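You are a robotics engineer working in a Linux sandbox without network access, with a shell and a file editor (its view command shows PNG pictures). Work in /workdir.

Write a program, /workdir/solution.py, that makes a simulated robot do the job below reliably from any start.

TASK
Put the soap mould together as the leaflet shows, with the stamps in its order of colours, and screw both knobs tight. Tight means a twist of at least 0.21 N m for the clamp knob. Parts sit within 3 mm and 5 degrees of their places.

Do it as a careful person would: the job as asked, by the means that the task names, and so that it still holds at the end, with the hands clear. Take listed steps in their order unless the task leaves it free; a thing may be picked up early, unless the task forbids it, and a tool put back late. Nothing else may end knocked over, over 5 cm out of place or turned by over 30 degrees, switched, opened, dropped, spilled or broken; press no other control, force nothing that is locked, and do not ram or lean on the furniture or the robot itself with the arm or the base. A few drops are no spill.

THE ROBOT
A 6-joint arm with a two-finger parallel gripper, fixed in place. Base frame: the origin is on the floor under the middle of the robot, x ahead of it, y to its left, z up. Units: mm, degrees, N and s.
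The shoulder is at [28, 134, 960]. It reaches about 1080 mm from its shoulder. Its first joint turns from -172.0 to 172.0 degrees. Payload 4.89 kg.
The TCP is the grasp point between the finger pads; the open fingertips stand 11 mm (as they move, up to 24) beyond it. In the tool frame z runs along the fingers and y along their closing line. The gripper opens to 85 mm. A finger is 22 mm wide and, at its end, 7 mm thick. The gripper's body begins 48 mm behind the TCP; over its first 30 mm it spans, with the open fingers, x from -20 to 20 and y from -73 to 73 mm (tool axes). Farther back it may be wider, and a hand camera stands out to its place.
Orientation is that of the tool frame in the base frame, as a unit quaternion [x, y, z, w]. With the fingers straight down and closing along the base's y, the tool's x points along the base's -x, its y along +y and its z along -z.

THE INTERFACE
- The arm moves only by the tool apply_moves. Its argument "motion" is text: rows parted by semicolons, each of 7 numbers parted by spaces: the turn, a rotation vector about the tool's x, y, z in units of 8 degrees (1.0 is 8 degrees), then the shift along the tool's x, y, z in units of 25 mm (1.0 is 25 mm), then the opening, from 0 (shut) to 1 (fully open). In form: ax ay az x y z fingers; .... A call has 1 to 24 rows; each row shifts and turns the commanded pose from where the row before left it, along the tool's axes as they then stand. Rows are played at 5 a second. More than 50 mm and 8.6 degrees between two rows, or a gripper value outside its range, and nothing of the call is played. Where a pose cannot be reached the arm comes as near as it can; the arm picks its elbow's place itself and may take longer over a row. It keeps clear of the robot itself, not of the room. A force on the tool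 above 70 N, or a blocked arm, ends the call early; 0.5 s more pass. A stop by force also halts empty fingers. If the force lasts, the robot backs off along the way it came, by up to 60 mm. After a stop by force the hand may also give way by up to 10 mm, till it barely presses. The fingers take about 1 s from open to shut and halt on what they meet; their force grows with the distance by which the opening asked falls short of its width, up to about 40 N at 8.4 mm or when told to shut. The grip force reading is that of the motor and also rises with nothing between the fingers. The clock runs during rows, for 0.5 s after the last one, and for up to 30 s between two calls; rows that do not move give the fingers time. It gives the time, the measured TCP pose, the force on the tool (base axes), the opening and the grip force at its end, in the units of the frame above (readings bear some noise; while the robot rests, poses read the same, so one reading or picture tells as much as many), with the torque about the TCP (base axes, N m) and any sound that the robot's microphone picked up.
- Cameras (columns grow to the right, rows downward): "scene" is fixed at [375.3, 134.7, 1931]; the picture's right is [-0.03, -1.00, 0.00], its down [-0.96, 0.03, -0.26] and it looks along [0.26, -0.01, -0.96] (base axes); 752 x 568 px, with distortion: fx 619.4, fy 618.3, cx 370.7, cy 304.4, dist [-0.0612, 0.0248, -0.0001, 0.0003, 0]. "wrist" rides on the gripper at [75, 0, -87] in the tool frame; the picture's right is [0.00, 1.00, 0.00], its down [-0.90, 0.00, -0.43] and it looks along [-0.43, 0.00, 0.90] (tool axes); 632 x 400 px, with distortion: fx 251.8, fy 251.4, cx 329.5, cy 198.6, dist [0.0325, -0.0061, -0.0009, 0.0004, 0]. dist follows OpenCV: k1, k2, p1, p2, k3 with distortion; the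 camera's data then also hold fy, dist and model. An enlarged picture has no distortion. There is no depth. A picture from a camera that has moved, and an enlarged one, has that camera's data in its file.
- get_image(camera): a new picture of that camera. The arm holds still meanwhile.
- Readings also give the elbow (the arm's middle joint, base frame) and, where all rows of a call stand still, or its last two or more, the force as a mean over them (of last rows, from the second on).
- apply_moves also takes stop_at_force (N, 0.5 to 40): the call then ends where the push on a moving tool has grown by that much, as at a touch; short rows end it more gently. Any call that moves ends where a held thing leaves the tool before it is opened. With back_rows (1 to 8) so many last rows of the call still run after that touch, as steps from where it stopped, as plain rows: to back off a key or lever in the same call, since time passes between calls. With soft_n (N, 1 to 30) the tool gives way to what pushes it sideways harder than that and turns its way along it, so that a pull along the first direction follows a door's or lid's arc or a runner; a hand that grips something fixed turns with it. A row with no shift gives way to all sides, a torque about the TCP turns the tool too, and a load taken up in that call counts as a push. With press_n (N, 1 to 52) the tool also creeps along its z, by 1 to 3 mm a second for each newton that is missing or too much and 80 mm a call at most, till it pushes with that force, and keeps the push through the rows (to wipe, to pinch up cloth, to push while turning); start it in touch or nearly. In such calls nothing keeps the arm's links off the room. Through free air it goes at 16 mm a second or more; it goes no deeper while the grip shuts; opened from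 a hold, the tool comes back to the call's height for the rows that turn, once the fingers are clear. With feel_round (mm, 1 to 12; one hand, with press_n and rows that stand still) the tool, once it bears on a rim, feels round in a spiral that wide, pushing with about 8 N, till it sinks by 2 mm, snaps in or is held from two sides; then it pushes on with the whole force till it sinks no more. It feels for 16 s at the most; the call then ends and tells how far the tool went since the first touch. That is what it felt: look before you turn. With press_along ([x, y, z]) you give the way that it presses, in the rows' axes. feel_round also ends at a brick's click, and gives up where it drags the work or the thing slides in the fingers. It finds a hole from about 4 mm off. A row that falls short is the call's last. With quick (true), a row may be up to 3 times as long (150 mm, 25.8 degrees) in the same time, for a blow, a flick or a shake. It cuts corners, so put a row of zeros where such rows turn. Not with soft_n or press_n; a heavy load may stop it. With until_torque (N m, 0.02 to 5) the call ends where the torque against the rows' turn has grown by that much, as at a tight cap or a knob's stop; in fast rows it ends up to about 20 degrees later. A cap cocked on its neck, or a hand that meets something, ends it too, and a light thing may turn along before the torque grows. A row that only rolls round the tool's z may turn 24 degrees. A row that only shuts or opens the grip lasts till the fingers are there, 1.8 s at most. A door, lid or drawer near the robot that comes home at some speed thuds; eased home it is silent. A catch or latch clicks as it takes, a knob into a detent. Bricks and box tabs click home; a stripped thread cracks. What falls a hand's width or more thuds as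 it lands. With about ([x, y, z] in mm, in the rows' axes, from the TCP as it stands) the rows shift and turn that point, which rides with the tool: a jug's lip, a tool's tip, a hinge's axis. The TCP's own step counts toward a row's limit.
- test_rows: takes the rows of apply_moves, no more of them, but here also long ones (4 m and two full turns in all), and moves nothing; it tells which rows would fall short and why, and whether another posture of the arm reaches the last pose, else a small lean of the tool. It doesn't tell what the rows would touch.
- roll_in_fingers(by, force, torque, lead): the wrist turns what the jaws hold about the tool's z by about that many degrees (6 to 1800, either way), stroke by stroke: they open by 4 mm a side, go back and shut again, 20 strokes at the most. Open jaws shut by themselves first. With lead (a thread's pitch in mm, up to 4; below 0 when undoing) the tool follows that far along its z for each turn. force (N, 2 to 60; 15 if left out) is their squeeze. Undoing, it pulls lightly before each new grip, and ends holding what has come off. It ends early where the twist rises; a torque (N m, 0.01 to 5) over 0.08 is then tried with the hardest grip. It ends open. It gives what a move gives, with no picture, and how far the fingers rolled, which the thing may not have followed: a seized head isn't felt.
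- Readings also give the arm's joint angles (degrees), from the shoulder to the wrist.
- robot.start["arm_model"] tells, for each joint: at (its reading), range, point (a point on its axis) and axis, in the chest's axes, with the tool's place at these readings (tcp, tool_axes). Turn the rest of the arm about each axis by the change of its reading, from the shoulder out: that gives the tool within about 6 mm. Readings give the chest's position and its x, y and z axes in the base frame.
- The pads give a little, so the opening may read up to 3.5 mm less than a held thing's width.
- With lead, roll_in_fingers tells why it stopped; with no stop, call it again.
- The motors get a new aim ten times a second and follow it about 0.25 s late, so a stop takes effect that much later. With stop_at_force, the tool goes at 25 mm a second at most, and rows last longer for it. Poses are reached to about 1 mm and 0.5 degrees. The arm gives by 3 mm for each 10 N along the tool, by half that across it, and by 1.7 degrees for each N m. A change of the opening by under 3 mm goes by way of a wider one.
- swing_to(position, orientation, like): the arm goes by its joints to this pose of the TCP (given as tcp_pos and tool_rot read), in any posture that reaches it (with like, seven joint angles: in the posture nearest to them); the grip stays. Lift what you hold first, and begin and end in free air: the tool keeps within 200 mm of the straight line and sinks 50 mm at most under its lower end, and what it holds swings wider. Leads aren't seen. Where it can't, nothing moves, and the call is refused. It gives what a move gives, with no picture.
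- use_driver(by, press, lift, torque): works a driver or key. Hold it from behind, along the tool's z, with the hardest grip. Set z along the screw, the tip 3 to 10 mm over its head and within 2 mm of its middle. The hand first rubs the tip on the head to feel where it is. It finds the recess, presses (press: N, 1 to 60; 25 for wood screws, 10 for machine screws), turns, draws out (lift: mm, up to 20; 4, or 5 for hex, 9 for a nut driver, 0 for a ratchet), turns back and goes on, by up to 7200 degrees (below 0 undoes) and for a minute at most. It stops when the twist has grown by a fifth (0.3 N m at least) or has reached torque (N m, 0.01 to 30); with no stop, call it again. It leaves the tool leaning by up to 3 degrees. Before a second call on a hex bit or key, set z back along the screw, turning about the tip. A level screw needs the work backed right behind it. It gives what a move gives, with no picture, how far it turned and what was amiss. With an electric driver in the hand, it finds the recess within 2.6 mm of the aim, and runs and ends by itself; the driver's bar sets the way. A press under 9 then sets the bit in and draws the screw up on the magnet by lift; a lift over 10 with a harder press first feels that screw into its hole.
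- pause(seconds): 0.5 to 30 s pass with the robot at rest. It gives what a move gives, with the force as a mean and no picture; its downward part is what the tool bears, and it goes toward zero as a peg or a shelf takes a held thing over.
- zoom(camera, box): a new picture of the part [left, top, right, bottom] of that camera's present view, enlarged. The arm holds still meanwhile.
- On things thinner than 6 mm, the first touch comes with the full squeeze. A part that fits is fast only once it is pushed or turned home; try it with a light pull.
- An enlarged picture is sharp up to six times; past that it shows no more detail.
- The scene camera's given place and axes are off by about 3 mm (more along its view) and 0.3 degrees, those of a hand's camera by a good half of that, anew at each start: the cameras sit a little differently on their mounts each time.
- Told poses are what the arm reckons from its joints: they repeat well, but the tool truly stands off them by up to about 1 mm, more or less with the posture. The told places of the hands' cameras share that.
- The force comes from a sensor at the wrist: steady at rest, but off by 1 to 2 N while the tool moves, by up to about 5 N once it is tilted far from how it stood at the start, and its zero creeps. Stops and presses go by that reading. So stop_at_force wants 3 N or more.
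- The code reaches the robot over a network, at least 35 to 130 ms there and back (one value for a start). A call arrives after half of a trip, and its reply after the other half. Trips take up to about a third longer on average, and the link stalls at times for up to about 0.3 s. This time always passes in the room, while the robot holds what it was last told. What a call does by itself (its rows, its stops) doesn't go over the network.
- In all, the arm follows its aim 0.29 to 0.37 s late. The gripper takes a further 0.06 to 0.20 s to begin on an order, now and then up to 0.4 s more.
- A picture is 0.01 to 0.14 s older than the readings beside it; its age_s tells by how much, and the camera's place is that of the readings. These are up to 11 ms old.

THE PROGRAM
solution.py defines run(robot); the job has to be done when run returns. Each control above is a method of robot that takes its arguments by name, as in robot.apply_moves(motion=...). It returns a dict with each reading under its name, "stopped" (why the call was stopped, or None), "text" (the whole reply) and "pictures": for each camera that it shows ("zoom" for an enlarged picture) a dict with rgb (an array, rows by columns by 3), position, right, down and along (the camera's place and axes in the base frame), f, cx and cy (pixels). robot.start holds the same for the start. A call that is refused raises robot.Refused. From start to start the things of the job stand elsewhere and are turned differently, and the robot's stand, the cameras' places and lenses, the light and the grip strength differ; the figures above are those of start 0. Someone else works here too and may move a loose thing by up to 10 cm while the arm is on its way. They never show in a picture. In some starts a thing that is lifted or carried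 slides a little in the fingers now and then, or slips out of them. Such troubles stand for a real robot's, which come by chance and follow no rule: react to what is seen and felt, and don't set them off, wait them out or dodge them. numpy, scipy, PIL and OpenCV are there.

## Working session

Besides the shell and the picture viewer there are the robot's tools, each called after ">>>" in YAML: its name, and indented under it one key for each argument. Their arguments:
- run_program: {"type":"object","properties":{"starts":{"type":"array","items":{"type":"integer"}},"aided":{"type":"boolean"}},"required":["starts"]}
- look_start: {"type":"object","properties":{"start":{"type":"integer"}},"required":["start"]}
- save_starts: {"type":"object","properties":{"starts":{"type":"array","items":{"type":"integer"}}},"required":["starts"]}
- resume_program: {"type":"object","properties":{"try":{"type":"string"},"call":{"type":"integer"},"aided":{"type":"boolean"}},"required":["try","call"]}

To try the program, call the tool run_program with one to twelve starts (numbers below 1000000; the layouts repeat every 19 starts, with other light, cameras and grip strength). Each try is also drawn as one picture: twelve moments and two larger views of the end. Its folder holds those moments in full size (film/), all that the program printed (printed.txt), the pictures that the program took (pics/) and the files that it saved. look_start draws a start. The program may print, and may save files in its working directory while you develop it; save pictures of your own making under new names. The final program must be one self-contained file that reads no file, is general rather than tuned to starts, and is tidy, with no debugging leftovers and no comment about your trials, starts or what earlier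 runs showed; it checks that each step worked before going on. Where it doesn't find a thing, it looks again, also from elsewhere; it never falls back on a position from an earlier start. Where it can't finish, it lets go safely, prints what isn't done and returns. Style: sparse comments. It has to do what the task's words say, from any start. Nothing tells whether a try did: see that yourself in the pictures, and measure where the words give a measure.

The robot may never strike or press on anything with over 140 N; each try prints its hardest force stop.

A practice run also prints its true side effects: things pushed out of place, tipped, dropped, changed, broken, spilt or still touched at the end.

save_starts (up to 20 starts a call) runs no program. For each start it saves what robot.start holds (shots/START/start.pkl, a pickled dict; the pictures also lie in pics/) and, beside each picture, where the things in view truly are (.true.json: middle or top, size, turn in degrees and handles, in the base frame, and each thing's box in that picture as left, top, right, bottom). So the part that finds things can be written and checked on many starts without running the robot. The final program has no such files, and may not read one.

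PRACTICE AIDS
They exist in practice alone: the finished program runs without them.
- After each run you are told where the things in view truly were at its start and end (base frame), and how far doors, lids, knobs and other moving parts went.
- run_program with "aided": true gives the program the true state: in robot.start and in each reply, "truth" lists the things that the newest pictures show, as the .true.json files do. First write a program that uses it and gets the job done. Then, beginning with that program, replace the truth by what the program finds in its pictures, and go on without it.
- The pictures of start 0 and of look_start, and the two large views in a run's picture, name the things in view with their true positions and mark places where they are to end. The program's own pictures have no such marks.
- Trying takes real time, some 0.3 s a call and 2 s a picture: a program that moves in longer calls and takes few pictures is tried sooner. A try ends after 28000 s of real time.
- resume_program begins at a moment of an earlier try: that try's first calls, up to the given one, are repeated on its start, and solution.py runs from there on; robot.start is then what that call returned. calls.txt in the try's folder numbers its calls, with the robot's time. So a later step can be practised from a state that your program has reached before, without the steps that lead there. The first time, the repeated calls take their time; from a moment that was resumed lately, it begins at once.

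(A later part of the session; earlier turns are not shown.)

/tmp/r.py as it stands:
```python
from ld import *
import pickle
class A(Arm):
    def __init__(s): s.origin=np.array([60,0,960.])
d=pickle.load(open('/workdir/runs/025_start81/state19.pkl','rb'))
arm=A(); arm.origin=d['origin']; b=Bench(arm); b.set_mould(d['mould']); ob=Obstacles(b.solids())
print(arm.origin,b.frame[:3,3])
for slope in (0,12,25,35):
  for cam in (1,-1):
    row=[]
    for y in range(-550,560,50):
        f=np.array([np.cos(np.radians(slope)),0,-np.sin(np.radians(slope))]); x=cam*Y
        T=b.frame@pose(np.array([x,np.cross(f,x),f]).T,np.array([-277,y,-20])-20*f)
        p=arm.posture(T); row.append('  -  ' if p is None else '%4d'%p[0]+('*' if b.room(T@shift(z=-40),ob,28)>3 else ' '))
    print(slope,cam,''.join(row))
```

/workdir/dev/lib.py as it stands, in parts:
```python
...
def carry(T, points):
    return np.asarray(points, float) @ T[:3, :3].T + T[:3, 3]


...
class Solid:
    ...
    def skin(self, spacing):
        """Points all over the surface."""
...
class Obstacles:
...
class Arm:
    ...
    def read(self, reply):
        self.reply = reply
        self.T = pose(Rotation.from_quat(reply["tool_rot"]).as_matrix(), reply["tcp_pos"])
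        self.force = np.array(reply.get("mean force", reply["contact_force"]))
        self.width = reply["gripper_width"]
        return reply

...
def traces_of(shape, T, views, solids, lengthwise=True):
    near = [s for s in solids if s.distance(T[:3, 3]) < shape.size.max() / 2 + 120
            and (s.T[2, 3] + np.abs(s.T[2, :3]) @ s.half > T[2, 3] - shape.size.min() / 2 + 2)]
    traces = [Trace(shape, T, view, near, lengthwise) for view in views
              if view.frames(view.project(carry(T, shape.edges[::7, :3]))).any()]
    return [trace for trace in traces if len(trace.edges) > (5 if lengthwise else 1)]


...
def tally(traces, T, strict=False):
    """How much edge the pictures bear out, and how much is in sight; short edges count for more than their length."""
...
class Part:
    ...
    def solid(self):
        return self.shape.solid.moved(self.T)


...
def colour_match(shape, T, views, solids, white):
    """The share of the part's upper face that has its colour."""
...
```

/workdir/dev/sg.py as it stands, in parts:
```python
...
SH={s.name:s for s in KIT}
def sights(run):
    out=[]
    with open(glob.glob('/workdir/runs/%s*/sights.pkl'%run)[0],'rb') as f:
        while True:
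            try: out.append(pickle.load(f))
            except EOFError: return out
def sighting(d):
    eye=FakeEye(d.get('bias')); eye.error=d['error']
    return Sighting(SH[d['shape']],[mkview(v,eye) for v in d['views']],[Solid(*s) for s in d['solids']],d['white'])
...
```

```bash
cd /workdir && cat dev/t16.py; cat dev/sg.py; cat dev/log.py; cat dev/t11.py; cat dev/t17.py; cat dev/r.py; ls runs | tail -30
```

```text
from sg import *
import os
runs=sorted(glob.glob('/workdir/runs/025*'))+sorted(glob.glob('/workdir/runs/022*'))
for r in runs:
    S=sights(os.path.basename(r)); out=[]; seen=0
    for n,d in enumerate(S):
        if d['tag']!='inspect' or SH[d['shape']].disc: continue
        if upward(d['T'])==1:
            seen+=1
            if seen>4: continue
        sg=sighting(d); res=[]
        for flip in (np.eye(4),turn(X,180)):
            T,s=sg.fit(d['T']@flip,(2,2,2,2,2,8)); f,t=tally(traces_of(sg.shape,T,sg.views,sg.solids,False),T); res.append((s,f-0.5*t,f-0.35*t))
        out.append('%s%d%s %.2f/%.1f/%.1f'%(d['shape'].split()[-1][0]+d['shape'][0],n,'F' if upward(d['T'])==1 else '',*(np.subtract(*res))))
    print(os.path.basename(r),' | '.join(out),flush=True)
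from ld import *
SH={s.name:s for s in KIT}
def sights(run):
    out=[]
    with open(glob.glob('/workdir/runs/%s*/sights.pkl'%run)[0],'rb') as f:
        while True:
            try: out.append(pickle.load(f))
            except EOFError: return out
def sighting(d):
    eye=FakeEye(d.get('bias')); eye.error=d['error']
    return Sighting(SH[d['shape']],[mkview(v,eye) for v in d['views']],[Solid(*s) for s in d['solids']],d['white'])
def show(run,ns,name='s',cols=2,k=1,marks=True):
    S=sights(run); ims=[]
    for n in ns:
        d=S[n]; sg=sighting(d)
        for v in sg.views:
            im=draw(v,[(sg.shape,d['T'])] if marks else [],sg.solids,k); cv2.putText(im,'#%d %s'%(n,d['tag']),(5,15),0,.5,(255,0,0)); ims.append(im)
    vw.sheet(ims,name,cols)
if __name__=='__main__':
    show(sys.argv[1],[int(a) for a in sys.argv[2].split(',')],cols=int(sys.argv[3]) if len(sys.argv)>3 else 2,marks=len(sys.argv)<5)
import pickle, os, time as _t, traceback
np.set_printoptions(precision=1, suppress=True, linewidth=200)
_S = {'n': 0, 'calls': 0}
def _log(*a):
    with open('log.txt', 'a') as f: print('%4d %6.1f' % (_S['calls'], _S['job'].arm.reply['clock']), *a, file=f)
def _p6(T):
    L = inv(_S['job'].bench.frame) @ T
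    return np.r_[L[:3, 3], Rotation.from_matrix(L[:3, :3]).as_euler('xyz', degrees=True)]
def _keep(tag, sg, T0, T):
    _S['n'] += 1; eye = _S['job'].scout.eye
    d = dict(tag=tag, shape=sg.shape.name, T0=T0, T=T, white=sg.white, error=eye.error, bias=eye.bias, solids=[(s.T, s.half, s.disc) for s in sg.solids],
             views=[dict(rgb=cv2.imencode('.jpg', v.rgb, [1, 97, cv2.IMWRITE_JPEG_SAMPLING_FACTOR, cv2.IMWRITE_JPEG_SAMPLING_FACTOR_444])[1], told=v.told, f=v.f, centre=v.centre, opening=v.opening) for v in sg.views])
    with open('sights.pkl', 'ab') as f: pickle.dump(d, f)
    return _S['n'] - 1
def _wrap(cls, name, after):
    old = getattr(cls, name)
    def new(self, *a, **k):
        r = old(self, *a, **k); after(self, r, *a, **k); return r
    setattr(cls, name, new)
import sys as _sys
def _fit_after(sg, r, T, *a, **k):
    who = _sys._getframe(2).f_code.co_name
    if who in ('pick', 'measure_hold', 'advance', 'check_place'): _log('  %s#%d' % (who, _keep(who, sg, T, r[0])), gap(T, r[0]), '%.2f' % r[1])
def _rec_after(sg, r, T, *a):
    who = _sys._getframe(2).f_code.co_name
    if who == 'inspect': _log('  inspect#%d' % _keep(who, sg, T, r[0]), sg.shape.name, _p6(r[0]), gap(T, r[0])[:3], '%.2f' % r[1])
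    elif _S['job'].left: _log('  stock#%d' % _keep(who, sg, T, r[0]), sg.shape.name, _p6(r[0]), '%.2f' % r[1])
_wrap(Sighting, 'fit', _fit_after); _wrap(Sighting, 'recognise', _rec_after)
def _held_after(sg, r, hold):
    tool = sg.views[0].tool; D = r[0] @ inv(hold); d = np.r_[r[0][:3, 3] - hold[:3, 3], gap(np.eye(4), D)[3:]]
    _log('  hold#%d' % _keep('hold', sg, tool @ hold, tool @ r[0]), d, '%.2f' % r[1], 'w', _S['job'].arm.width, 'SLID' * bool(np.abs(d).max() > 1.8))
_wrap(Sighting, 'held', _held_after)
def _move_after(pl, m):
    if m is None: return _log('  plan none')
    _log('  plan', 'final' if m.final else 'stage', 'c%.1f' % m.cost, 'play', m.grip.play, 'tool', _p6(m.start @ inv(m.grip.hold)), '->', _p6(m.end @ inv(m.grip.hold)))
_wrap(Planner, 'next_move', _move_after)
_wrap(Hand, 'tip_in', lambda h, r, *a: _log('  tip', r, 'F', h.arm.force, 'M', np.round(h.arm.reply['moment'], 2).tolist()))
_wrap(Hand, 'push_home', lambda h, r, tool, *a: _log('  push', r, (h.arm.T - tool)[:3, 3], 'F', h.arm.force, 'w', h.arm.width))
_wrap(Hand, 'drop_in', lambda h, r, seat: _log('  drop', np.array([p.T[2, 3] - seat[2, 3] for p in h.bench.parts if apart(p.T, seat)[0] < 15 and max(apart(p.T, seat)[1:]) < 1])))
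def _cal_after(s, r, v): _log('cal', s.bench.mould[:3, 3], np.round(gap(s.bench.frame, s.bench.mould)[3:], 2).tolist(), round(bearing(s.bench.mould[:3, 0]), 2), np.round(gap(np.eye(4), s.eye.error), 2).tolist())
_wrap(Scout, 'calibrate', _cal_after)
_wrap(Scout, 'check_mould', lambda s, r: _log('mould', s.bench.mould[:3, 3], round(bearing(s.bench.mould[:3, 0]), 2)))
def _state():
    job = _S['job']; b = job.bench; e = job.scout.eye
    d = dict(mould=b.mould, leaflet=(b.leaflet.T, b.leaflet.half), parts=[(p.shape.name, p.T, p.fitted, p.tight) for p in b.parts], eye=(e.lens, e.size, e.error, e.bias, e.biases),
             white=job.scout.white, order=job.scout.order, done=20 - len(job.left), opening=job.arm.opening, aim=job.arm.aim, origin=job.arm.origin)
    pickle.dump(d, open('state%02d.pkl' % d['done'], 'wb'))
_fill = Job.fill
def _fill2(job, place):
    _state(); _log('PLACE', 20 - len(job.left), place.shape.name); _fill(job, place)
Job.fill = _fill2
_init = Trouble.__init__
def _tr(self, *a): _init(self, *a); _log('TROUBLE', *a)
Trouble.__init__ = _tr
class _Robot:
    def __init__(s, r): s.r = r; s.start = r.start; s.Refused = r.Refused
    def __getattr__(s, name):
        def call(**k):
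            r = getattr(s.r, name)(**k); _S['calls'] += 1
            odd = {q: v for q, v in r.items() if v and ('sound' in q or 'hear' in q or q == 'stopped' or 'reach' in q)}
            f = np.linalg.norm(r.get('contact_force', [0]))
            if odd or f > 15: _log('    ', name, odd, 'F', r.get('contact_force'), 'w', r.get('gripper_width'), r.get('gripper_force'), 'z', r.get('tcp_pos', [0, 0, 0])[2], *([r['text'].replace('\n', ' ')[-150:]] if name == 'roll_in_fingers' and odd else []))
            return r
        return call
_jinit = Job.__init__
def _ji(job, robot):
    if RESUME:
        d = pickle.load(open(RESUME, 'rb')); robot.start = dict(robot.start); robot.start['pictures'] = {'wrist': d['eye'][0]}
        robot.start['arm_model'] = {'point': [d['origin'] - robot.start['chest position']]}
    _jinit(job, robot); _S['job'] = job
    if RESUME:
        SH = {s.name: s for s in KIT}; b = job.bench; e = job.scout.eye
        b.leaflet = Solid(*d['leaflet']); b.set_mould(d['mould']); e.lens, e.size, e.error, e.bias, e.biases = d['eye']
        for n, T, fitted, tight in d['parts']: p = Part(SH[n], T); p.fitted, p.tight = fitted, tight; b.parts.append(p)
        job.scout.white, job.scout.order, job.arm.opening, job.arm.aim = d['white'], d['order'], d['opening'], d['aim']
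        Scout.first_look = lambda s: None
        globals()['places'] = lambda order, old=places: [old(order)[i] for i in (ONLY or range(d['done'], 20))]
    elif ONLY: globals()['places'] = lambda order, old=places: [old(order)[i] for i in ONLY]
Job.__init__ = _ji
_wrap(Hand, 'shut', lambda h, r, part, grip, tool: _log('  shut', part.shape.name, gap(tool, h.arm.T), 'F', h.arm.force, 'M', np.round(h.arm.reply['moment'], 2).tolist()) if part.fitted or tool[2, 2] > -0.9 else None)
RESUME = ONLY = None
_run = run
def run(robot):
    try: _run(_Robot(robot))
    except Exception: traceback.print_exc(limit=-4); _log(traceback.format_exc())
from ld import *
SH={s.name:s for s in KIT}
def bench_of(path):
    d=pickle.load(open(path,'rb')); arm=Arm.__new__(Arm); arm.origin=d['origin']; arm.opening=arm.width=48
    b=Bench(arm); b.leaflet=Solid(*d['leaflet']); b.set_mould(d['mould'])
    for n,T,f,t in d['parts']: p=Part(SH[n],T); p.fitted=f; b.parts.append(p)
    return b,places(d['order'])[d['done']]
def L(b,T): T=inv(b.frame)@T; return p6(T).round()
def chain(b,p,pl):
    for k in range(6):
        t=time.time(); m=Planner(b,p,pl).next_move()
        if not m: print('  NONE',round(time.time()-t)); return
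        print('  ','F' if m.final else 'stage','c%.1f'%m.cost,'hold',m.grip.hold[:3,3].round(),'play',m.grip.play,'sh',m.grip.shallow,'tool',L(b,m.start@inv(m.grip.hold))[3:],'->',L(b,m.end@inv(m.grip.hold))[3:],'part',L(b,m.end),round(time.time()-t),'s')
        p.T=m.end
        if m.final: return
if __name__=='__main__':
  for st in ('021_start49/state13','021_start49/state15','021_start49/state12','021_start46/state14'):
    b,pl=bench_of('runs/%s.pkl'%st); p=[p for p in b.parts if p.shape is pl.shape and not p.fitted][0]; print(st,pl.shape.name); chain(b,p,pl)
    p.T=b.frame@shift(-170,240,MAT+2)@turn(Z,20)@turn(X,90); print(' flat'); chain(b,p,pl)
from t11 import *
import os
for r in sorted(glob.glob('runs/022*')):
  for st in ('08',):
    b,pl=bench_of(r+'/state%s.pkl'%st); p=[p for p in b.parts if p.shape is pl.shape and not p.fitted][0]
    p.T=b.frame@shift(-170,-140,MAT+pl.shape.size[1]/2)@turn(Z,80)@turn(X,90)
    P=Planner(b,p,pl); rests=list(P.overhanging_rests())
    out=[]
    for T in rests[::2]:
        sc=min(((P.best_start(T,g)[0]+g.cost,g.scoop) for g in grips_of(SIDE) if g.scoop))
        pu=min(P.crowding(T,g)+g.cost for g in grips_of(SIDE) if not g.scoop and (T@inv(g.hold))[2,2]<-0.9)
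        out.append((int(L(b,T)[1]),round(sc[0],1),sc[1],round(pu,1)))
    print(os.path.basename(r),b.frame[:2,3].round(),[(q.shape.name,L(b,q.T)[:2].tolist()) for q in b.parts if L(b,q.T)[0]<-200 and L(b,q.T)[1]>100],str(out).replace('np.float64',''),flush=True)
ONLY=[8,9,10,11,12,13,14,15]
ROUNDS=9
022_start72
022_start73
022_start74
022_start75
023_start75
024_start75
025_start100
025_start79
025_start81
025_start98
026_start81
027_start81
028_start100
028_start79
028_start81
028_start98
029_start100
029_start117
029_start119
029_start79
029_start81
029_start98
030_start81
031_start98
032_start59
032_start61
032_start69
032_start71
032_start81
033_start100
```

```bash
cd /workdir && cat dev/ed.py dev/build.py dev/drop.py dev/dropx.py dev/fast.py dev/lg.sh dev/lf.sh; nproc; free -g; du -sh runs; df -h /workdir | tail -1
```

```text
def sub(f,a,b,n=1):
    f='/workdir/'+(f if '.' in f else 'src/'+f+'.py'); s=open(f).read(); assert s.count(a)>=1,(f,a); open(f,'w').write(s.replace(a,b) if n==0 else s.replace(a,b,n))
def cut(f,a,b,new):
    "replace from the start of a up to (not including) b"
    f='/workdir/'+(f if '.' in f else 'src/'+f+'.py'); s=open(f).read(); i=s.index(a); j=s.index(b,i+1) if b else len(s); open(f,'w').write(s[:i]+new+s[j:])
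import sys,glob
src=''.join(open(f).read() for f in sorted(glob.glob('/workdir/src/*.py')))
open('/workdir/dev/lib.py','w').write(src)
for h in sys.argv[1:]: src+='\n\n'+open('/workdir/dev/'+h+'.py').read()
open('/workdir/solution.py','w').write(src.rstrip()+'\n')
compile(src,'solution','exec')
DROPS = {}
_insert = Hand.insert
_rng = np.random.default_rng()
def _drop_insert(hand, place, seat):
    job = _S['job']; name = place.shape.name.split()[-1] if place.shape.disc else place.shape.name
    if not DROPS.get(name): return _insert(hand, place, seat)
    mode = DROPS[name].pop(0)
    if mode is None: return _insert(hand, place, seat)
    arm, bench = hand.arm, hand.bench
    goal = raised(seat, place.mouth + 24) @ inv(bench.hold)
    way, last = [], arm.aim
    for T in bench.route(goal): way += arm.between(last, T, 20); last = T
    n = int(len(way) * mode)
    if n: arm.play(way[:n])
    _log('DROP', name, mode, _p6(arm.T @ bench.hold))
    arm.opening = min(85, hand.grip.width + 25)
    arm.play(way[n:n + 4] + way[n:n + 4][-1:] * 3 or [arm.aim] * 4); arm.set_fingers(0)
    raise Trouble('dropped on purpose')
Hand.insert = _drop_insert
class _Done(Exception): pass
_rng = np.random.default_rng()
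LATEST = 0.5
def _drop_insert(hand, place, seat):
    job = _S['job']; arm, bench = hand.arm, hand.bench
    part = bench.held
    if _S['dropped']:
        _log('RECOVERED', place.shape.name)
        hand.set_down(Planner(bench, part, None).parking(hand.grip)); part.used = True
        raise _Done()
    _S['dropped'] = True
    _S['spare'] = [p for p in bench.parts if p.shape is place.shape and p is not part]
    mode = _rng.uniform(0, LATEST)
    goal = raised(seat, place.mouth + 24) @ inv(bench.hold)
    way, last = [], arm.aim
    for T in bench.route(goal): way += arm.between(last, T, 20); last = T
    n = int(len(way) * mode)
    if n: arm.play(way[:n])
    _log('DROP', place.shape.name, '%.2f' % mode, _p6(arm.T @ bench.hold))
    arm.opening = min(85, hand.grip.width + 25)
    arm.play(way[n:n + 3] + way[n:n + 3][-1:] * 3 or [arm.aim] * 4); arm.set_fingers(0)
    raise Trouble('dropped on purpose')
Hand.insert = _drop_insert
_choose = Job.choose
def _choose2(job, place):
    hide = [p for p in job.bench.parts if p in _S['spare'] or getattr(p, 'used', False) and not _S['dropped']]
    for p in hide: p.fitted = True
    try: return _choose(job, place)
    finally:
        for p in hide: p.fitted = False
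Job.choose = _choose2
_fill3 = Job.fill
def _fill4(job, place):
    _S['dropped'], _S['spare'] = False, []
    try: _fill3(job, place)
    except _Done: pass
    except Trouble as t:
        _log('FAILED', place.shape.name, t)
        try: job.hand.recover()
        except Trouble: pass
Job.fill = _fill4
def _screw(self, seat):
    knob = self.bench.held
    self.arm.read(self.robot.roll_in_fingers(by=90, force=25, torque=TIGHT, lead=THREAD_PITCH))
    self.let_go(); knob.T = pose(seat[:3, :3], (*seat[:2, 3], knob.T[2, 3])); knob.tight = True
Hand.screw = _screw
_seated = Job.seated
Job.seated = lambda job, part, place: part.tight and np.hypot(*(part.T - job.bench.mould @ place.T)[:2, 3]) < 2.4 if part.shape is KNOB else _seated(job, part, place)
#!/bin/bash
# usage: lg.sh RUN [from-pattern] [to-pattern]
sed -n "/${2:-.}/,${3:+/$3/}${3:-$}p" /dev/null 2>/dev/null
f=$(ls -d /workdir/runs/$1* | head -1)/log.txt
awk -v a="${2:-.}" -v b="${3:-NEVERMATCH}" '$0~a{p=1} p&&$0~b{exit} p' $f | sed 's/{.stopped.: "stopped in row \([0-9]*\): the force on the tool changed[^}]*}/row\1/; s/  */ /g' | cut -c1-${W:-190}
#!/bin/bash
# short log: lf.sh RUN from to
W=${W:-150} /workdir/dev/lg.sh "$@" | grep -v -E "stock.* 0\.[0-5].$|hold#.* 0\.[89]. w [0-9.]* $|pick#.* 0\.[89].$|apply_moves row| mould \["
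2
               total        used        free      shared  buff/cache   available
Mem:               3           0           3           0           0           3
Swap:              0           0           0
6.0G	runs
/dev/vda        252G  7.5G   74G  10% /
```

```bash
cd /workdir && cat > dev/t18.py <<'E'
from sg import *
import os,re
for r in sorted(glob.glob('/workdir/runs/032*')):
    name=os.path.basename(r); S=sights(name)
    log={int(m.group(1)):m.group(2) for m in re.finditer(r'(?:stock|inspect)#(\d+) (.*)',open(r+'/log.txt').read())}
    print(name)
    for n,d in enumerate(S):
        if n not in log or SH[d['shape']].disc or float(log[n].split()[-1])<0.6: continue
        sg=sighting(d); T=d['T']
        f,t=tally(traces_of(sg.shape,T,sg.views,sg.solids,False),T)
        room=Obstacles(sg.solids).room(carry(T,sg.shape.solid.skin(6)))
        pos=re.sub(' +',' ',log[n]).split(']')[0]
        s=float(log[n].split()[-1])
        if s<0.88 or abs(room)>2.5 or f<0.5*t: print('  %4d %-4s %-62s s %.2f cross %.1f/%.1f %.2f room %.1f col %.2f'%(n,d['tag'][:4],pos,s,f,t,f/max(t,1e-3),room,colour_match(sg.shape,T,sg.views,sg.solids,sg.white)))
E
./py dev/t18.py 2>&1 | cut -c1-150
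```

```text
032_start59
     6 take mould side [-126. 35.9 5.4 -87.4 1.4 -119.2                    s 0.86 cross 29.2/40.2 0.73 room 0.7 col 1.00
    23 take mould side [-263.5 45.5 -16.7 -77.1 -0.4 -90.                  s 0.85 cross 45.0/58.3 0.77 room -0.1 col 0.63
    24 take mould side [-266.6 48.4 -15.3 -100.1 -0.4 90.2                 s 0.78 cross 21.3/35.9 0.59 room 2.9 col 0.69
    25 take mould side [-267.2 133.1 13.8 -85.1 -0. -90.                   s 0.71 cross 22.7/36.7 0.62 room 28.3 col 0.65
    26 insp mould side [-262.4 45.9 -18.6 -77. 0.3 -90.                    s 0.75 cross 11.9/19.1 0.62 room -0.7 col 0.56
    28 insp mould side [-261.7 45. -24.1 -89.9 -0.4 -90.1                  s 0.76 cross 19.4/31.2 0.62 room -4.1 col 0.61
    30 insp mould side [-261.8 45. -22.1 -89.9 -0. -90.                    s 0.81 cross 15.6/25.2 0.62 room -1.1 col 0.59
    32 insp mould side [-261.8 45.1 -23.8 -89.7 -0.3 -90.1                 s 0.73 cross 14.0/25.2 0.55 room -3.5 col 0.62
    34 insp mould side [-261.9 40. -21.9 -89.8 0. -90.                     s 0.74 cross 14.4/23.5 0.61 room -4.5 col 0.52
    36 insp mould side [-262. 37.9 -22.6 -89.9 0.8 -89.8                   s 0.72 cross 17.0/28.7 0.59 room -3.8 col 0.60
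    38 insp mould side [-261.5 40.3 -23.9 -89.8 -0.3 -90.1                 s 0.76 cross 19.9/28.7 0.70 room -3.6 col 0.70
    40 insp mould side [-257.9 44.1 -24.8 -82. -3.3 -90.5                  s 0.73 cross 6.4/10.5 0.61 room -13.3 col 0.66
    50 take mould end [ 71. 93.6 -1.3 178.2 0.5 89.9                       s 0.65 cross 13.6/26.9 0.51 room -8.9 col 0.66
    70 take mould end [ 68.6 -72.1 1.2 4.6 0.6 -89.6                       s 0.71 cross 7.3/17.6 0.42 room -8.5 col 0.86
    80 take long divider [-119.2 302.4 2.2 -0. 0.2 -179.9                  s 0.76 cross 39.1/52.6 0.74 room -0.1 col 0.62
    81 take long divider [-104.4 302.5 2.2 180. 0. -179.8                  s 0.70 cross 13.9/26.7 0.52 room -0.2 col 0.62
    85 take long divider [-117.5 299.2 2.7 -0.1 0.2 -180.                  s 0.75 cross 40.7/53.3 0.76 room -2.3 col 0.79
    96 take short divider [-42.3 228.3 -3.6 -78.7 0.2 180.                 s 0.85 cross 37.4/44.0 0.85 room -1.1 col 0.85
    97 take short divider [ -42.4 228. -4.1 -89.9 0.7 -179.9               s 0.77 cross 35.3/41.9 0.84 room -1.8 col 0.82
    98 take short divider [-10.8 303. 0.5 -0.3 2. 0.2                      s 0.87 cross 2.3/3.8 0.61 room -4.2 col 0.86
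   100 insp short divider [ -41.9 227.7 -5.5 -72. -0.1 -179.9              s 0.78 cross 19.0/27.8 0.69 room -1.6 col 0.84
   144 take short divider [ -13.5 306. 27. -4.7 -0. -180.                  s 0.65 cross 8.9/17.8 0.50 room -0.2 col 0.55
   145 insp short divider [-54.8 359.7 2.8 6. -0.1 0.                      s 0.87 cross 16.2/18.7 0.86 room 0.6 col 0.81
   154 take short divider [-54.4 332.3 -18.8 -90.7 -1.2 0.4                s 0.71 cross 0.0/0.0 0.00 room -4.6 col 0.50
   159 take short divider [ -59.9 331.6 -2.7 -89.5 -0.1 -179.4             s 0.84 cross 20.4/37.5 0.54 room -0.9 col 0.73
   160 take short divider [ -53.6 331.7 -17. 89.5 -0.2 -179.4              s 0.64 cross 0.0/0.0 0.00 room -2.9 col 0.50
   162 take short divider [-54.2 331.7 -16.5 90.1 0.4 0.6                  s 0.63 cross 0.0/0.0 0.00 room -3.3 col 0.50
032_start61
     3 take mould side [-86.6 -14.6 6.7 -94.9 -3.1 53.9                    s 0.82 cross 20.7/27.4 0.76 room -1.6 col 0.98
     7 insp mould side [-94.5 -24.8 7.4 -94.5 -3.4 53.9                    s 0.79 cross 4.0/11.1 0.36 room -5.9 col 0.96
    15 insp mould side [ 193.7 -425.3 -3.3 -0.3 -0.9 45.2                  s 0.74 cross 55.7/87.3 0.64 room -1.2 col 0.91
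    23 take mould side [ -89. 18.2 2.4 -175.8 0.3 89.9                     s 0.67 cross 28.5/49.4 0.58 room -9.0 col 0.78
    24 take mould side [ -92.2 29.3 21.4 -145.2 0.4 -89.8                  s 0.68 cross 27.6/54.9 0.50 room -1.6 col 0.66
    26 insp mould side [-163.8 -1.2 -12.2 -88.7 0.4 -90.8                  s 0.92 cross 22.6/48.5 0.47 room -1.9 col 1.00
    44 take mould end [-79.3 93.4 18.8 -1.3 -2. 90.7                       s 0.67 cross 19.8/33.1 0.60 room -4.0 col 0.92
    53 take mould end [-91.4 105.4 25.7 -45.9 1.8 89.7                     s 0.60 cross 28.5/46.1 0.62 room 6.4 col 0.70
    71 insp short divider [-60. 345.7 2.4 0.1 0.1 0.                       s 0.86 cross 14.1/17.7 0.79 room -2.7 col 0.88
    95 insp short divider [-60.1 345.7 2.8 -0.1 0.1 0.                     s 0.89 cross 14.9/17.7 0.84 room -2.9 col 0.84
   102 take long divider [-59.4 301.7 2.9 0.2 -0. -0.5                     s 0.84 cross 61.5/67.0 0.92 room -0.2 col 0.92
   103 take long divider [-103.3 302.1 2.9 179.7 0.3 179.4                 s 0.69 cross 12.6/26.2 0.48 room -0.2 col 0.65
   115 take short divider [ -64.3 415.1 12.7 0.6 -1.5 -178.9               s 0.62 cross 24.1/39.6 0.61 room -2.7 col 0.55
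   116 take short divider [ -64.3 378.2 12.4 -0.6 -0.8 -179.6              s 0.65 cross 18.9/33.3 0.57 room -2.0 col 0.53
   144 take short divider [-59.4 383.7 1.1 -1.6 0.1 0.2                    s 0.84 cross 1.4/1.4 1.00 room -3.0 col 0.94
032_start69
     4 take mould side [-228.6 0.3 -11.7 89.7 -0.1 89.7                    s 0.93 cross 146.9/148.1 0.99 room -5.8 col 1.00
     5 take mould side [-89.7 18.9 3.9 -5.2 -0.1 -90.                      s 0.70 cross 27.9/48.9 0.57 room -8.1 col 0.78
     6 take mould side [-91.4 33.4 20.3 145.3 -0.6 90.2                    s 0.63 cross 38.2/83.9 0.46 room -3.1 col 0.65
    10 take mould side [-228.8 0.5 -11.8 89.9 0.1 -90.3                    s 0.95 cross 181.6/186.6 0.97 room -6.0 col 1.00
    14 insp mould side [-228.9 0.1 -11.5 89.6 0.1 -90.3                    s 0.92 cross 98.2/105.4 0.93 room -5.7 col 0.91
    44 take mould end [-167.1 80.5 -1.5 -90.4 -0.1 -90.7                   s 0.67 cross 26.0/36.2 0.72 room -1.2 col 1.00
    45 take mould end [-95.4 111.4 27.8 -0.4 -1.9 90.5                     s 0.64 cross 25.3/43.2 0.59 room 5.4 col 0.56
    46 take mould end [-95.8 91.7 23.2 0.7 -3.3 89.7                       s 0.60 cross 25.7/52.1 0.49 room -1.1 col 0.65
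    59 take mould end [-167.3 80.6 -1.5 -90.5 -0. -91.1                    s 0.70 cross 31.4/37.3 0.84 room -1.1 col 1.00
    60 take mould end [-94.8 85.7 23.6 0.7 -0.9 -90.3                      s 0.64 cross 21.3/39.6 0.54 room 2.4 col 0.67
    61 take mould end [-94.9 107.3 24.6 -0.1 0.3 89.9                      s 0.65 cross 16.4/35.4 0.46 room 4.3 col 0.67
    70 take long divider [-36.2 212.4 -3.6 89.8 -0.1 21.8                  s 0.73 cross 36.7/72.0 0.51 room -0.8 col 0.90
    88 take long divider [-260.1 520.7 -26.2 -90.1 0.6 89.6                s 0.67 cross 66.5/89.7 0.74 room -2.5 col 0.67
   109 take short divider [-12.2 302.8 -3. 1. 0.8 -0.2                     s 0.74 cross 0.9/2.0 0.47 room -6.1 col 0.80
   110 take short divider [-61.5 409.2 15.1 -1.9 -1.3 -0.9                 s 0.74 cross 32.7/44.7 0.73 room -1.1 col 0.56
   126 take short divider [-59.4 346.1 1.3 -0.2 -0.2 -0.                   s 0.75 cross 9.8/10.4 0.94 room -2.5 col 0.93
   127 take short divider [-63. 339.8 12.3 0.4 0.4 179.9                   s 0.77 cross 12.7/25.7 0.49 room -1.9 col 0.68
   128 take short divider [-51.1 331.7 9.7 60.7 0.2 180.                   s 0.71 cross 28.9/43.8 0.66 room -1.0 col 0.57
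   130 insp short divider [-59.2 345.8 2.3 0.4 0. 0.                       s 0.90 cross 6.9/6.9 1.00 room -2.6 col 0.97
   132 insp short divider [-59.4 344.9 2.4 -2.3 0.1 0.                     s 0.93 cross 3.5/3.5 1.00 room -2.9 col 0.97
   137 insp short divider [-59.2 345.6 1.9 -1. -0.2 -0.                    s 0.92 cross 0.0/0.0 0.00 room -3.1 col 0.95
   138 insp short divider [-59.2 345.3 1.8 -2.4 -0. 0.                     s 0.93 cross 0.0/0.0 0.00 room -3.2 col 1.00
   144 take short divider [-59. 340.3 18.5 -1.1 1.6 0.4                    s 0.65 cross 12.7/21.8 0.58 room 0.6 col 0.54
   145 take short divider [-50.1 341.9 -8.5 0.2 -2.1 176.2                 s 0.60 cross 10.5/12.0 0.87 room -6.9 col 0.64
   146 take short divider [ -46. 315.2 29.8 -0.7 0.9 -179.4                s 0.64 cross 12.8/19.5 0.66 room 8.7 col 0.52
   147 take short divider [ -64.9 413.1 14.2 -1.2 -0. -180.                s 0.65 cross 15.1/23.1 0.65 room -0.8 col 0.44
   150 take short divider [ -58.4 340. 20.2 -0.2 -0.7 -179.9               s 0.62 cross 13.3/22.0 0.60 room 0.9 col 0.67
   152 take short divider [-46.2 312.7 28.4 2.4 0.2 179.9                  s 0.62 cross 8.5/16.1 0.53 room 6.1 col 0.51
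   154 take short divider [-65. 412.6 14.7 -1.3 0.1 180.                   s 0.61 cross 14.1/24.3 0.58 room -0.4 col 0.44
   155 take short divider [-60.4 336.9 30.6 1.8 -0.6 0.1                   s 0.60 cross 12.0/21.7 0.55 room 4.1 col 0.52
   158 take short divider [-49.4 325.8 12.3 -56.9 -0.2 -0.2                s 0.78 cross 22.0/34.3 0.64 room 0.2 col 0.67
   159 take short divider [-49.6 334.4 8.6 -34.1 -0. -0.1                  s 0.61 cross 24.0/37.3 0.64 room -0.2 col 0.67
   160 take short divider [-60.4 416.8 29.4 0.5 2.8 0.1                    s 0.73 cross 5.2/6.9 0.75 room -2.0 col 0.62
   161 take short divider [-59. 415.6 42.6 -0.5 -0.2 179.9                 s 0.76 cross 3.5/3.5 1.00 room -0.0 col 0.54
   162 insp short divider [-53.9 325.8 12.9 -59.7 -0.1 -0.                 s 0.73 cross 16.5/23.8 0.69 room -0.0 col 0.66
   171 take short divider [-61.9 417. 28.8 2.5 0. 179.9                    s 0.66 cross 8.4/17.4 0.48 room -1.6 col 0.58
   177 take short divider [-62.1 351.4 17.4 -1.8 -1.3 0.5                  s 0.72 cross 9.9/14.1 0.70 room 0.8 col 0.54
   181 take short divider [-106.3 307.3 1.5 0.6 0.1 -0.                    s 0.81 cross 5.5/8.7 0.64 room -2.0 col 0.98
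   182 take short divider [-13.9 307.5 2. -1.7 0.2 180.                    s 0.78 cross 2.3/6.9 0.33 room -1.6 col 0.97
   183 take short divider [-43.6 287. -1.8 -51.1 0.9 0.4                   s 0.85 cross 27.9/30.2 0.92 room -2.0 col 0.79
   184 take short divider [-43.7 290. -6.1 -64.1 0.1 -0.1                  s 0.80 cross 27.3/32.4 0.84 room -1.8 col 0.77
   198 insp short divider [ -49.4 326.8 -3. 47.6 -0.1 -180.                s 0.80 cross 17.8/25.8 0.69 room -0.8 col 0.64
032_start71
    23 take mould side [-90.3 13.1 2.2 -5. -0.4 -90.1                      s 0.70 cross 21.6/41.9 0.52 room -9.0 col 0.80
    27 take mould side [-172.7 109.4 -11.7 90.4 0.1 -89.8                  s 0.94 cross 109.6/112.3 0.98 room -5.0 col 1.00
    29 take mould side [-172.8 106.6 0.8 -89.7 2.2 90.2                    s 0.63 cross 14.0/22.7 0.62 room -5.0 col 0.95
    31 insp mould side [-173.1 109.4 -12.3 90. 0.1 -89.8                   s 0.83 cross 106.1/127.9 0.83 room -4.9 col 1.00
    32 insp mould side [-173.1 109.5 -12.4 90.2 0.1 -89.8                  s 0.88 cross 113.5/127.2 0.89 room -4.9 col 1.00
    37 take mould side [-160.4 143. -11.9 -90.1 -0.2 89.7                  s 0.86 cross 29.4/35.7 0.82 room -0.4 col 1.00
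    38 take mould side [-88.5 12.2 2.5 -4.4 0.2 -90.                       s 0.64 cross 20.9/56.2 0.37 room -9.0 col 0.67
    40 take mould end [-117.2 66.3 -12.1 90.1 -0.4 89.7                    s 0.87 cross 27.5/31.8 0.87 room -1.8 col 1.00
    41 take mould end [-84.6 -66.2 -0.4 177. 3.6 88.5                      s 0.62 cross 9.1/25.5 0.36 room -9.0 col 0.88
    42 take mould end [-96.4 -53.1 31.2 0.8 0.8 -89.9                      s 0.72 cross 13.9/29.5 0.47 room 10.2 col 0.75
    43 take mould end [-163.3 194.7 0.3 -89.9 1.1 -90.3                    s 0.61 cross 25.2/34.9 0.72 room -0.5 col 1.00
    48 take mould side [-161.3 116.9 -7.3 90.2 -2.1 -90.7                  s 0.71 cross 64.5/101.7 0.63 room -6.0 col 1.00
    50 take mould side [-161. 78.9 -8.6 -87.7 -2.5 -90.8                   s 0.63 cross 4.7/18.4 0.26 room -6.0 col 0.63
    52 insp mould side [-163.9 120.3 16.8 -98. -0.5 89.7                   s 0.62 cross 23.1/29.3 0.79 room 13.7 col 0.65
    60 take mould side [-239.5 -188.6 46.6 -70. 1. 90.3                    s 0.69 cross 17.3/29.1 0.59 room 30.0 col 0.64
    96 take long divider [-57.4 289.1 -5. 57. 0.1 179.8                    s 0.79 cross 70.4/72.1 0.98 room -0.5 col 0.79
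    98 take long divider [-57.3 289.9 -4.3 -61.5 -0.3 -0.2                 s 0.77 cross 58.4/65.9 0.89 room -0.4 col 0.79
   147 take short divider [-102.6 290.6 -12.1 -90. 2.4 -0.6                s 0.63 cross 10.6/14.9 0.71 room -2.0 col 0.44
   148 take short divider [ -71.7 341.7 15.1 -0.4 0. -180.                 s 0.73 cross 9.7/17.5 0.56 room 0.1 col 0.48
   149 take short divider [-103.5 289.9 -1.2 56.7 0.3 179.7                s 0.72 cross 20.1/46.8 0.43 room -0.3 col 0.81
   150 insp short divider [-62. 346.3 1.4 0.2 0.6 179.9                    s 0.86 cross 14.6/17.7 0.82 room -2.4 col 0.94
   157 take short divider [-59.5 385.2 1.9 -0.4 -0.5 -0.1                  s 0.81 cross 23.6/33.1 0.71 room -2.6 col 0.95
   160 take short divider [-64.9 378.3 14.9 0.8 0.4 179.8                  s 0.68 cross 20.0/33.3 0.60 room -0.5 col 0.55
   161 insp short divider [-60. 385.2 1.3 -0.4 -0.8 -0.2                   s 0.82 cross 18.0/22.3 0.81 room -2.6 col 0.88
   176 insp short divider [-103.9 419.7 57.8 138.7 -90. -138.6             s 0.85 cross 28.4/30.9 0.92 room -0.2 col 0.57
   180 insp short divider [-59.1 422.7 1.6 3.6 0.7 179.8                   s 0.80 cross 19.6/25.4 0.77 room -2.6 col 0.91
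032_start81
     3 take mould side [ -91. 23.1 1.9 -173.3 1.5 89.4                     s 0.62 cross 26.2/46.0 0.57 room -9.0 col 0.72
    23 take mould side [-256.5 45.5 -20.7 90. 0. 89.8                      s 0.91 cross 178.1/186.9 0.95 room -4.5 col 1.00
    24 take mould side [-257.4 -51.8 -10.1 -77. -1.8 -90.9                 s 0.68 cross 20.7/39.6 0.52 room -0.7 col 0.84
    25 take mould side [-257.4 142.4 -21. -90.1 -0.4 -89.8                 s 0.67 cross 52.2/68.6 0.76 room -3.7 col 1.00
    26 take mould side [-255. 71.6 -24.9 -83.9 -0.8 -90.3                  s 0.76 cross 16.8/26.1 0.64 room -7.7 col 1.00
    27 insp mould side [-256.4 45.5 -20.6 89.9 0. 89.8                     s 0.95 cross 173.5/185.1 0.94 room -4.7 col 1.00
    46 take mould end [-250.5 32.6 38.8 -92.2 -4.6 -89.1                   s 0.80 cross 7.8/8.1 0.97 room 30.0 col 1.00
    47 take mould end [-256. 127.4 12. -99. -0.6 -89.8                     s 0.82 cross 4.2/6.3 0.66 room 18.3 col 1.00
    48 take mould end [-253.8 18. 18.5 -88.5 -0.2 90.1                     s 0.77 cross 9.7/14.7 0.66 room 27.4 col 1.00
    49 take mould end [-249.2 91.9 47.4 -92.2 -0.5 -89.8                   s 0.77 cross 7.4/8.1 0.92 room 30.0 col 1.00
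    59 insp mould end [-268.3 7. 5.4 -81. 1.3 -89.6                        s 0.70 cross 8.9/14.4 0.62 room 10.2 col 1.00
    61 insp mould end [-268.5 4.1 4.6 -80.6 4.2 -89.3                      s 0.63 cross 6.5/12.6 0.51 room 5.6 col 0.97
    63 take mould end [-267.4 -184.9 -9.5 89.2 -0.9 90.5                   s 0.70 cross 49.2/86.6 0.57 room -0.0 col 0.93
    66 insp mould end [-266.9 -186.8 -9.5 90. -0.5 90.3                    s 0.65 cross 17.2/30.5 0.56 room -0.0 col 0.84
    67 take mould end [-266.8 -185.6 -12.4 -96.5 4.4 89.7                  s 0.64 cross 10.1/25.0 0.40 room -4.7 col 0.98
    68 take mould end [-268.8 -51.6 15.7 -84.8 -0.1 -89.9                  s 0.62 cross 21.6/38.3 0.56 room 23.6 col 0.93
    70 take mould end [-270. -204.9 18.4 -84. 2.6 -89.4                    s 0.60 cross 11.9/31.7 0.38 room 27.8 col 0.85
    71 insp mould end [-265.6 -186.6 -10.1 -90. -0.7 90.4                  s 0.65 cross 10.8/19.3 0.56 room -0.6 col 0.78
    72 take mould end [-267.5 -190.8 -9.1 -89.8 0.3 -89.5                  s 0.61 cross 18.2/36.3 0.50 room 0.5 col 1.00
    73 take mould end [-268.7 -51.7 16.1 -83.8 -0.6 -89.9                  s 0.62 cross 21.5/39.7 0.54 room 22.9 col 0.93
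    77 take mould end [-269.4 64.4 16.4 -95.5 -1.5 90.4                    s 0.62 cross 19.5/39.3 0.50 room 22.4 col 0.95
    79 take mould end [-269.1 4.6 15.9 -84. 0. -89.9                       s 0.63 cross 20.3/37.4 0.54 room 23.5 col 0.93
    81 insp mould end [-269.5 59.7 12.3 -89. -5.2 90.9                     s 0.80 cross 14.8/19.6 0.76 room 14.7 col 1.00
    83 insp mould end [-268.5 60.1 9.3 -96.6 -7.3 91.2                     s 0.74 cross 7.8/12.6 0.62 room 7.1 col 0.97
    97 take mould end [-144.4 88.4 -1.1 -97.3 -0.4 89.                     s 0.70 cross 16.8/25.2 0.67 room 8.9 col 0.94
    98 take mould end [ -92.9 56.7 19.7 -179.7 0.1 89.9                    s 0.65 cross 9.3/21.6 0.43 room -0.5 col 0.75
    99 take mould end [-97.2 47.3 31.3 1. 0.9 -89.7                        s 0.69 cross 9.9/23.3 0.42 room 10.1 col 0.75
   117 take long divider [-49.4 274.6 -3.9 -89.6 -0.1 1.6                  s 0.68 cross 32.0/62.8 0.51 room -1.0 col 0.88
   138 take short divider [-33.4 239.6 -13.1 96.8 0.3 -40.8                s 0.63 cross 15.8/34.6 0.46 room -3.5 col 0.98
   144 insp short divider [-278.2 559.5 -25.1 89.7 0.1 -90.                s 0.87 cross 26.0/28.2 0.92 room -0.3 col 0.66
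   148 insp short divider [-58.2 345.9 2.2 0.1 -0.1 -0.1                   s 0.85 cross 12.6/17.7 0.71 room -2.7 col 0.94
   159 insp short divider [-104.6 305. -1.3 175.2 0.4 0.1                  s 0.82 cross 7.7/9.8 0.79 room -4.0 col 0.50
   160 insp short divider [-104.7 305.1 -1.5 -4.6 0.3 0.1                  s 0.77 cross 6.9/9.1 0.76 room -4.0 col 0.50
   162 insp short divider [-104. 304.4 2.2 -7.5 0.3 0.1                    s 0.64 cross 12.7/17.7 0.72 room -0.8 col 0.50
   163 take long divider [ -57.4 304.3 0.9 -179.9 2.4 179.8                s 0.73 cross 20.3/25.8 0.79 room -6.1 col 0.69
   167 take short divider [ -48.4 299.6 -1.1 -1.5 1. -179.9                s 0.63 cross 9.9/14.9 0.66 room -4.5 col 0.50
   169 take short divider [-60.7 333. 21.2 -1.7 1.4 179.5                  s 0.64 cross 7.0/7.9 0.88 room 2.2 col 0.41
   170 insp short divider [-47.5 301.7 1.5 -1.3 -0.1 179.9                 s 0.60 cross 10.3/16.7 0.62 room -2.0 col 0.79
   176 take short divider [-103.7 310.1 -0.6 -2.4 0.8 -179.8               s 0.76 cross 9.5/15.2 0.62 room -3.1 col 0.61
   179 insp short divider [-103.8 305.5 3. 4.8 0.8 -179.8                  s 0.78 cross 6.4/8.3 0.77 room -2.0 col 0.66
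   180 insp short divider [-104. 304.4 3.1 -172.1 0.9 -179.8               s 0.66 cross 11.7/20.0 0.58 room -2.0 col 0.56
   182 insp short divider [-103.7 303.8 3.3 9.8 1.1 -179.8                 s 0.65 cross 12.0/17.7 0.68 room -1.1 col 0.47
   183 take long divider [ -57.5 304.7 0.3 -179.8 -2.3 -0.2                s 0.74 cross 18.5/24.8 0.74 room -6.6 col 0.75
   186 take long divider [-106.9 304.7 13.9 179.9 -0.1 180.                s 0.68 cross 19.2/27.5 0.70 room -1.3 col 0.58
   190 take short divider [-59.7 337.1 10.8 0.9 -1.9 -0.7                  s 0.78 cross 8.5/9.4 0.91 room -2.9 col 0.53
   191 take short divider [-48.3 299.9 14.5 -1. -0. 0.                     s 0.74 cross 29.0/35.4 0.82 room -0.4 col 0.62
   204 take short divider [-60.5 374.8 -2.3 0.4 -3.5 179.8                 s 0.67 cross 18.9/33.6 0.56 room -7.0 col 0.73
   205 take short divider [ -68.3 377.1 26.1 -0.6 1. -180.                 s 0.62 cross 12.6/29.9 0.42 room -2.0 col 0.66
   210 take short divider [-61.8 344.5 14.8 -0.5 -1.4 0.2                  s 0.75 cross 16.2/21.9 0.74 room -1.3 col 0.75
   211 take short divider [-22.8 316. 23.4 0.7 0.6 -0.3                    s 0.68 cross 24.7/39.6 0.62 room 7.4 col 0.53
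   220 take short divider [ -59. 374.8 1.9 1. 0.4 -179.8                   s 0.86 cross 8.6/8.7 0.99 room -2.1 col 0.88
   221 take short divider [ -81.6 315.2 19.9 179.2 3.8 -178.2              s 0.66 cross 24.5/43.2 0.57 room 3.2 col 0.52
```

```bash
cd /workdir && for r in 59 61 69 71 81; do echo == $r; grep -E "DROP|RECOV|FAILED|TROUBLE" runs/032_start$r/log.txt | grep -v "on purpose" | sed 's/  */ /g' | cut -c1-110 | awk '{k=$3" "$4" "$5" "$6" "$7" "$8; if(k==p){n++}else{if(n)print "    x",n; print; n=0} p=k}' | sed -n '/long div/,$p' | head -40; done
```

```text
== 59
 605 843.7 DROP long divider 0.21 [-60. 302.6 104.3 -0.1 0.1 -0.4]
 640 881.8 TROUBLE the long divider has left the fingers
 678 920.5 RECOVERED long divider
 708 964.1 DROP short divider 0.41 [-44.1 246.9 109.2 0.1 -0.4 0.2]
 798 1095.7 TROUBLE a short divider is not where it was
 819 1114.5 TROUBLE there is no room to grip a short divider
    x 4
1003 1373.8 TROUBLE the short divider could not be fitted
1003 1373.8 FAILED short divider the short divider could not be fitted
1024 1400.2 DROP short divider 0.25 [-55.9 362. 109.5 0. 0. 0.1]
1062 1439.9 RECOVERED short divider
1089 1479.2 DROP short divider 0.02 [-60.5 418.3 27.2 -0.7 -0.1 179.8]
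1128 1530.0 RECOVERED short divider
1129 1532.4 TROUBLE the short divider has left the fingers
1164 1575.4 RECOVERED short divider
== 61
 714 1121.2 DROP long divider 0.23 [-60. 304.1 104.6 1. 0.2 0. ]
 750 1163.0 RECOVERED long divider
 777 1205.3 DROP short divider 0.22 [-59.9 341.1 109.7 4.4 0.5 -0. ]
 874 1346.9 RECOVERED short divider
 905 1389.2 DROP short divider 0.11 [-59.7 381.2 60. 1.1 0.2 -0.2]
 942 1429.6 RECOVERED short divider
 973 1478.7 DROP short divider 0.47 [-64.6 188.1 108.3 0.6 0.1 109.6]
1007 1516.6 RECOVERED short divider
== 69
 487 677.6 DROP long divider 0.43 [-51.9 233.3 123.2 0.2 0.1 19.2]
 552 762.6 TROUBLE the long divider did not come up
 588 805.8 TROUBLE the fingers did not close on the long divider
 604 827.1 TROUBLE a long divider is not where it was
    x 1
 721 995.0 RECOVERED long divider
 747 1032.9 DROP short divider 0.41 [-43.6 246.1 109.4 -0.2 -0.1 -0.1]
 843 1171.0 RECOVERED short divider
 870 1207.3 DROP short divider 0.37 [-50. 324. 109. -0.1 -0. -0.1]
 893 1230.3 TROUBLE there is no room to grip a short divider
    x 2
 981 1398.7 TROUBLE a short divider is not where it was
    x 2
1079 1506.3 TROUBLE there is no room to grip a short divider
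1084 1519.2 TROUBLE a short divider is not where it was
1084 1519.2 TROUBLE the short divider could not be fitted
1084 1519.2 FAILED short divider the short divider could not be fitted
1146 1597.7 TROUBLE the short divider has left the fingers
1182 1637.0 DROP short divider 0.37 [-44.8 304.5 110.1 -0.4 0.2 0.2]
1205 1658.8 TROUBLE there is no room to grip a short divider
    x 6
1321 1895.0 TROUBLE the short divider could not be fitted
1321 1895.0 FAILED short divider the short divider could not be fitted
== 71
 600 982.3 DROP long divider 0.29 [-57.6 279.4 124.5 0.7 -0.3 6.3]
 625 1005.9 TROUBLE there is no room to grip a long divider
    x 7
 931 1490.7 TROUBLE the long divider could not be fitted
 931 1490.7 FAILED long divider the long divider could not be fitted
 952 1522.9 DROP short divider 0.10 [-60.8 342.7 66.4 2.8 0.4 179.7]
 991 1572.4 RECOVERED short divider
1021 1614.9 DROP short divider 0.23 [-60.2 381.7 108.2 0.6 -0.4 -0.3]
1055 1649.7 RECOVERED short divider
1084 1694.6 DROP short divider 0.45 [-37.1 231.9 140.9 -3.7 -12.5 114.3]
1180 1844.6 RECOVERED short divider
== 81
 740 980.9 DROP long divider 0.44 [-47.7 211.7 123.3 0.5 -0.4 25.8]
 775 1023.8 TROUBLE the fingers met something on their way in
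 860 1149.0 RECOVERED long divider
 894 1202.6 DROP short divider 0.43 [-44. 246.8 108.7 0.1 0.1 -0.2]
 994 1346.7 RECOVERED short divider
1021 1383.3 DROP short divider 0.38 [-46.4 305.6 108.7 0.4 0.2 -0.1]
1044 1405.3 TROUBLE there is no room to grip a short divider
1055 1432.4 TROUBLE a long divider is not where it was
1068 1446.8 TROUBLE a short divider is not where it was
    x 1
1138 1526.3 TROUBLE there is no room to grip a short divider
1157 1569.4 TROUBLE a long divider is not where it was
1162 1575.2 TROUBLE a short divider is not where it was
1227 1654.2 RECOVERED short divider
1256 1696.9 DROP short divider 0.24 [-55.5 381.7 109.4 0.4 0.4 -0. ]
1289 1748.9 TROUBLE a short divider is not where it was
1357 1837.8 TROUBLE the move ended early: stopped in row 21: the held thing left the tool; the commanded pose 
1390 1869.5 TROUBLE a short divider is not where it was
    x 1
1467 1993.0 TROUBLE the short divider could not be fitted
1467 1993.0 FAILED short divider the short divider could not be fitted
```

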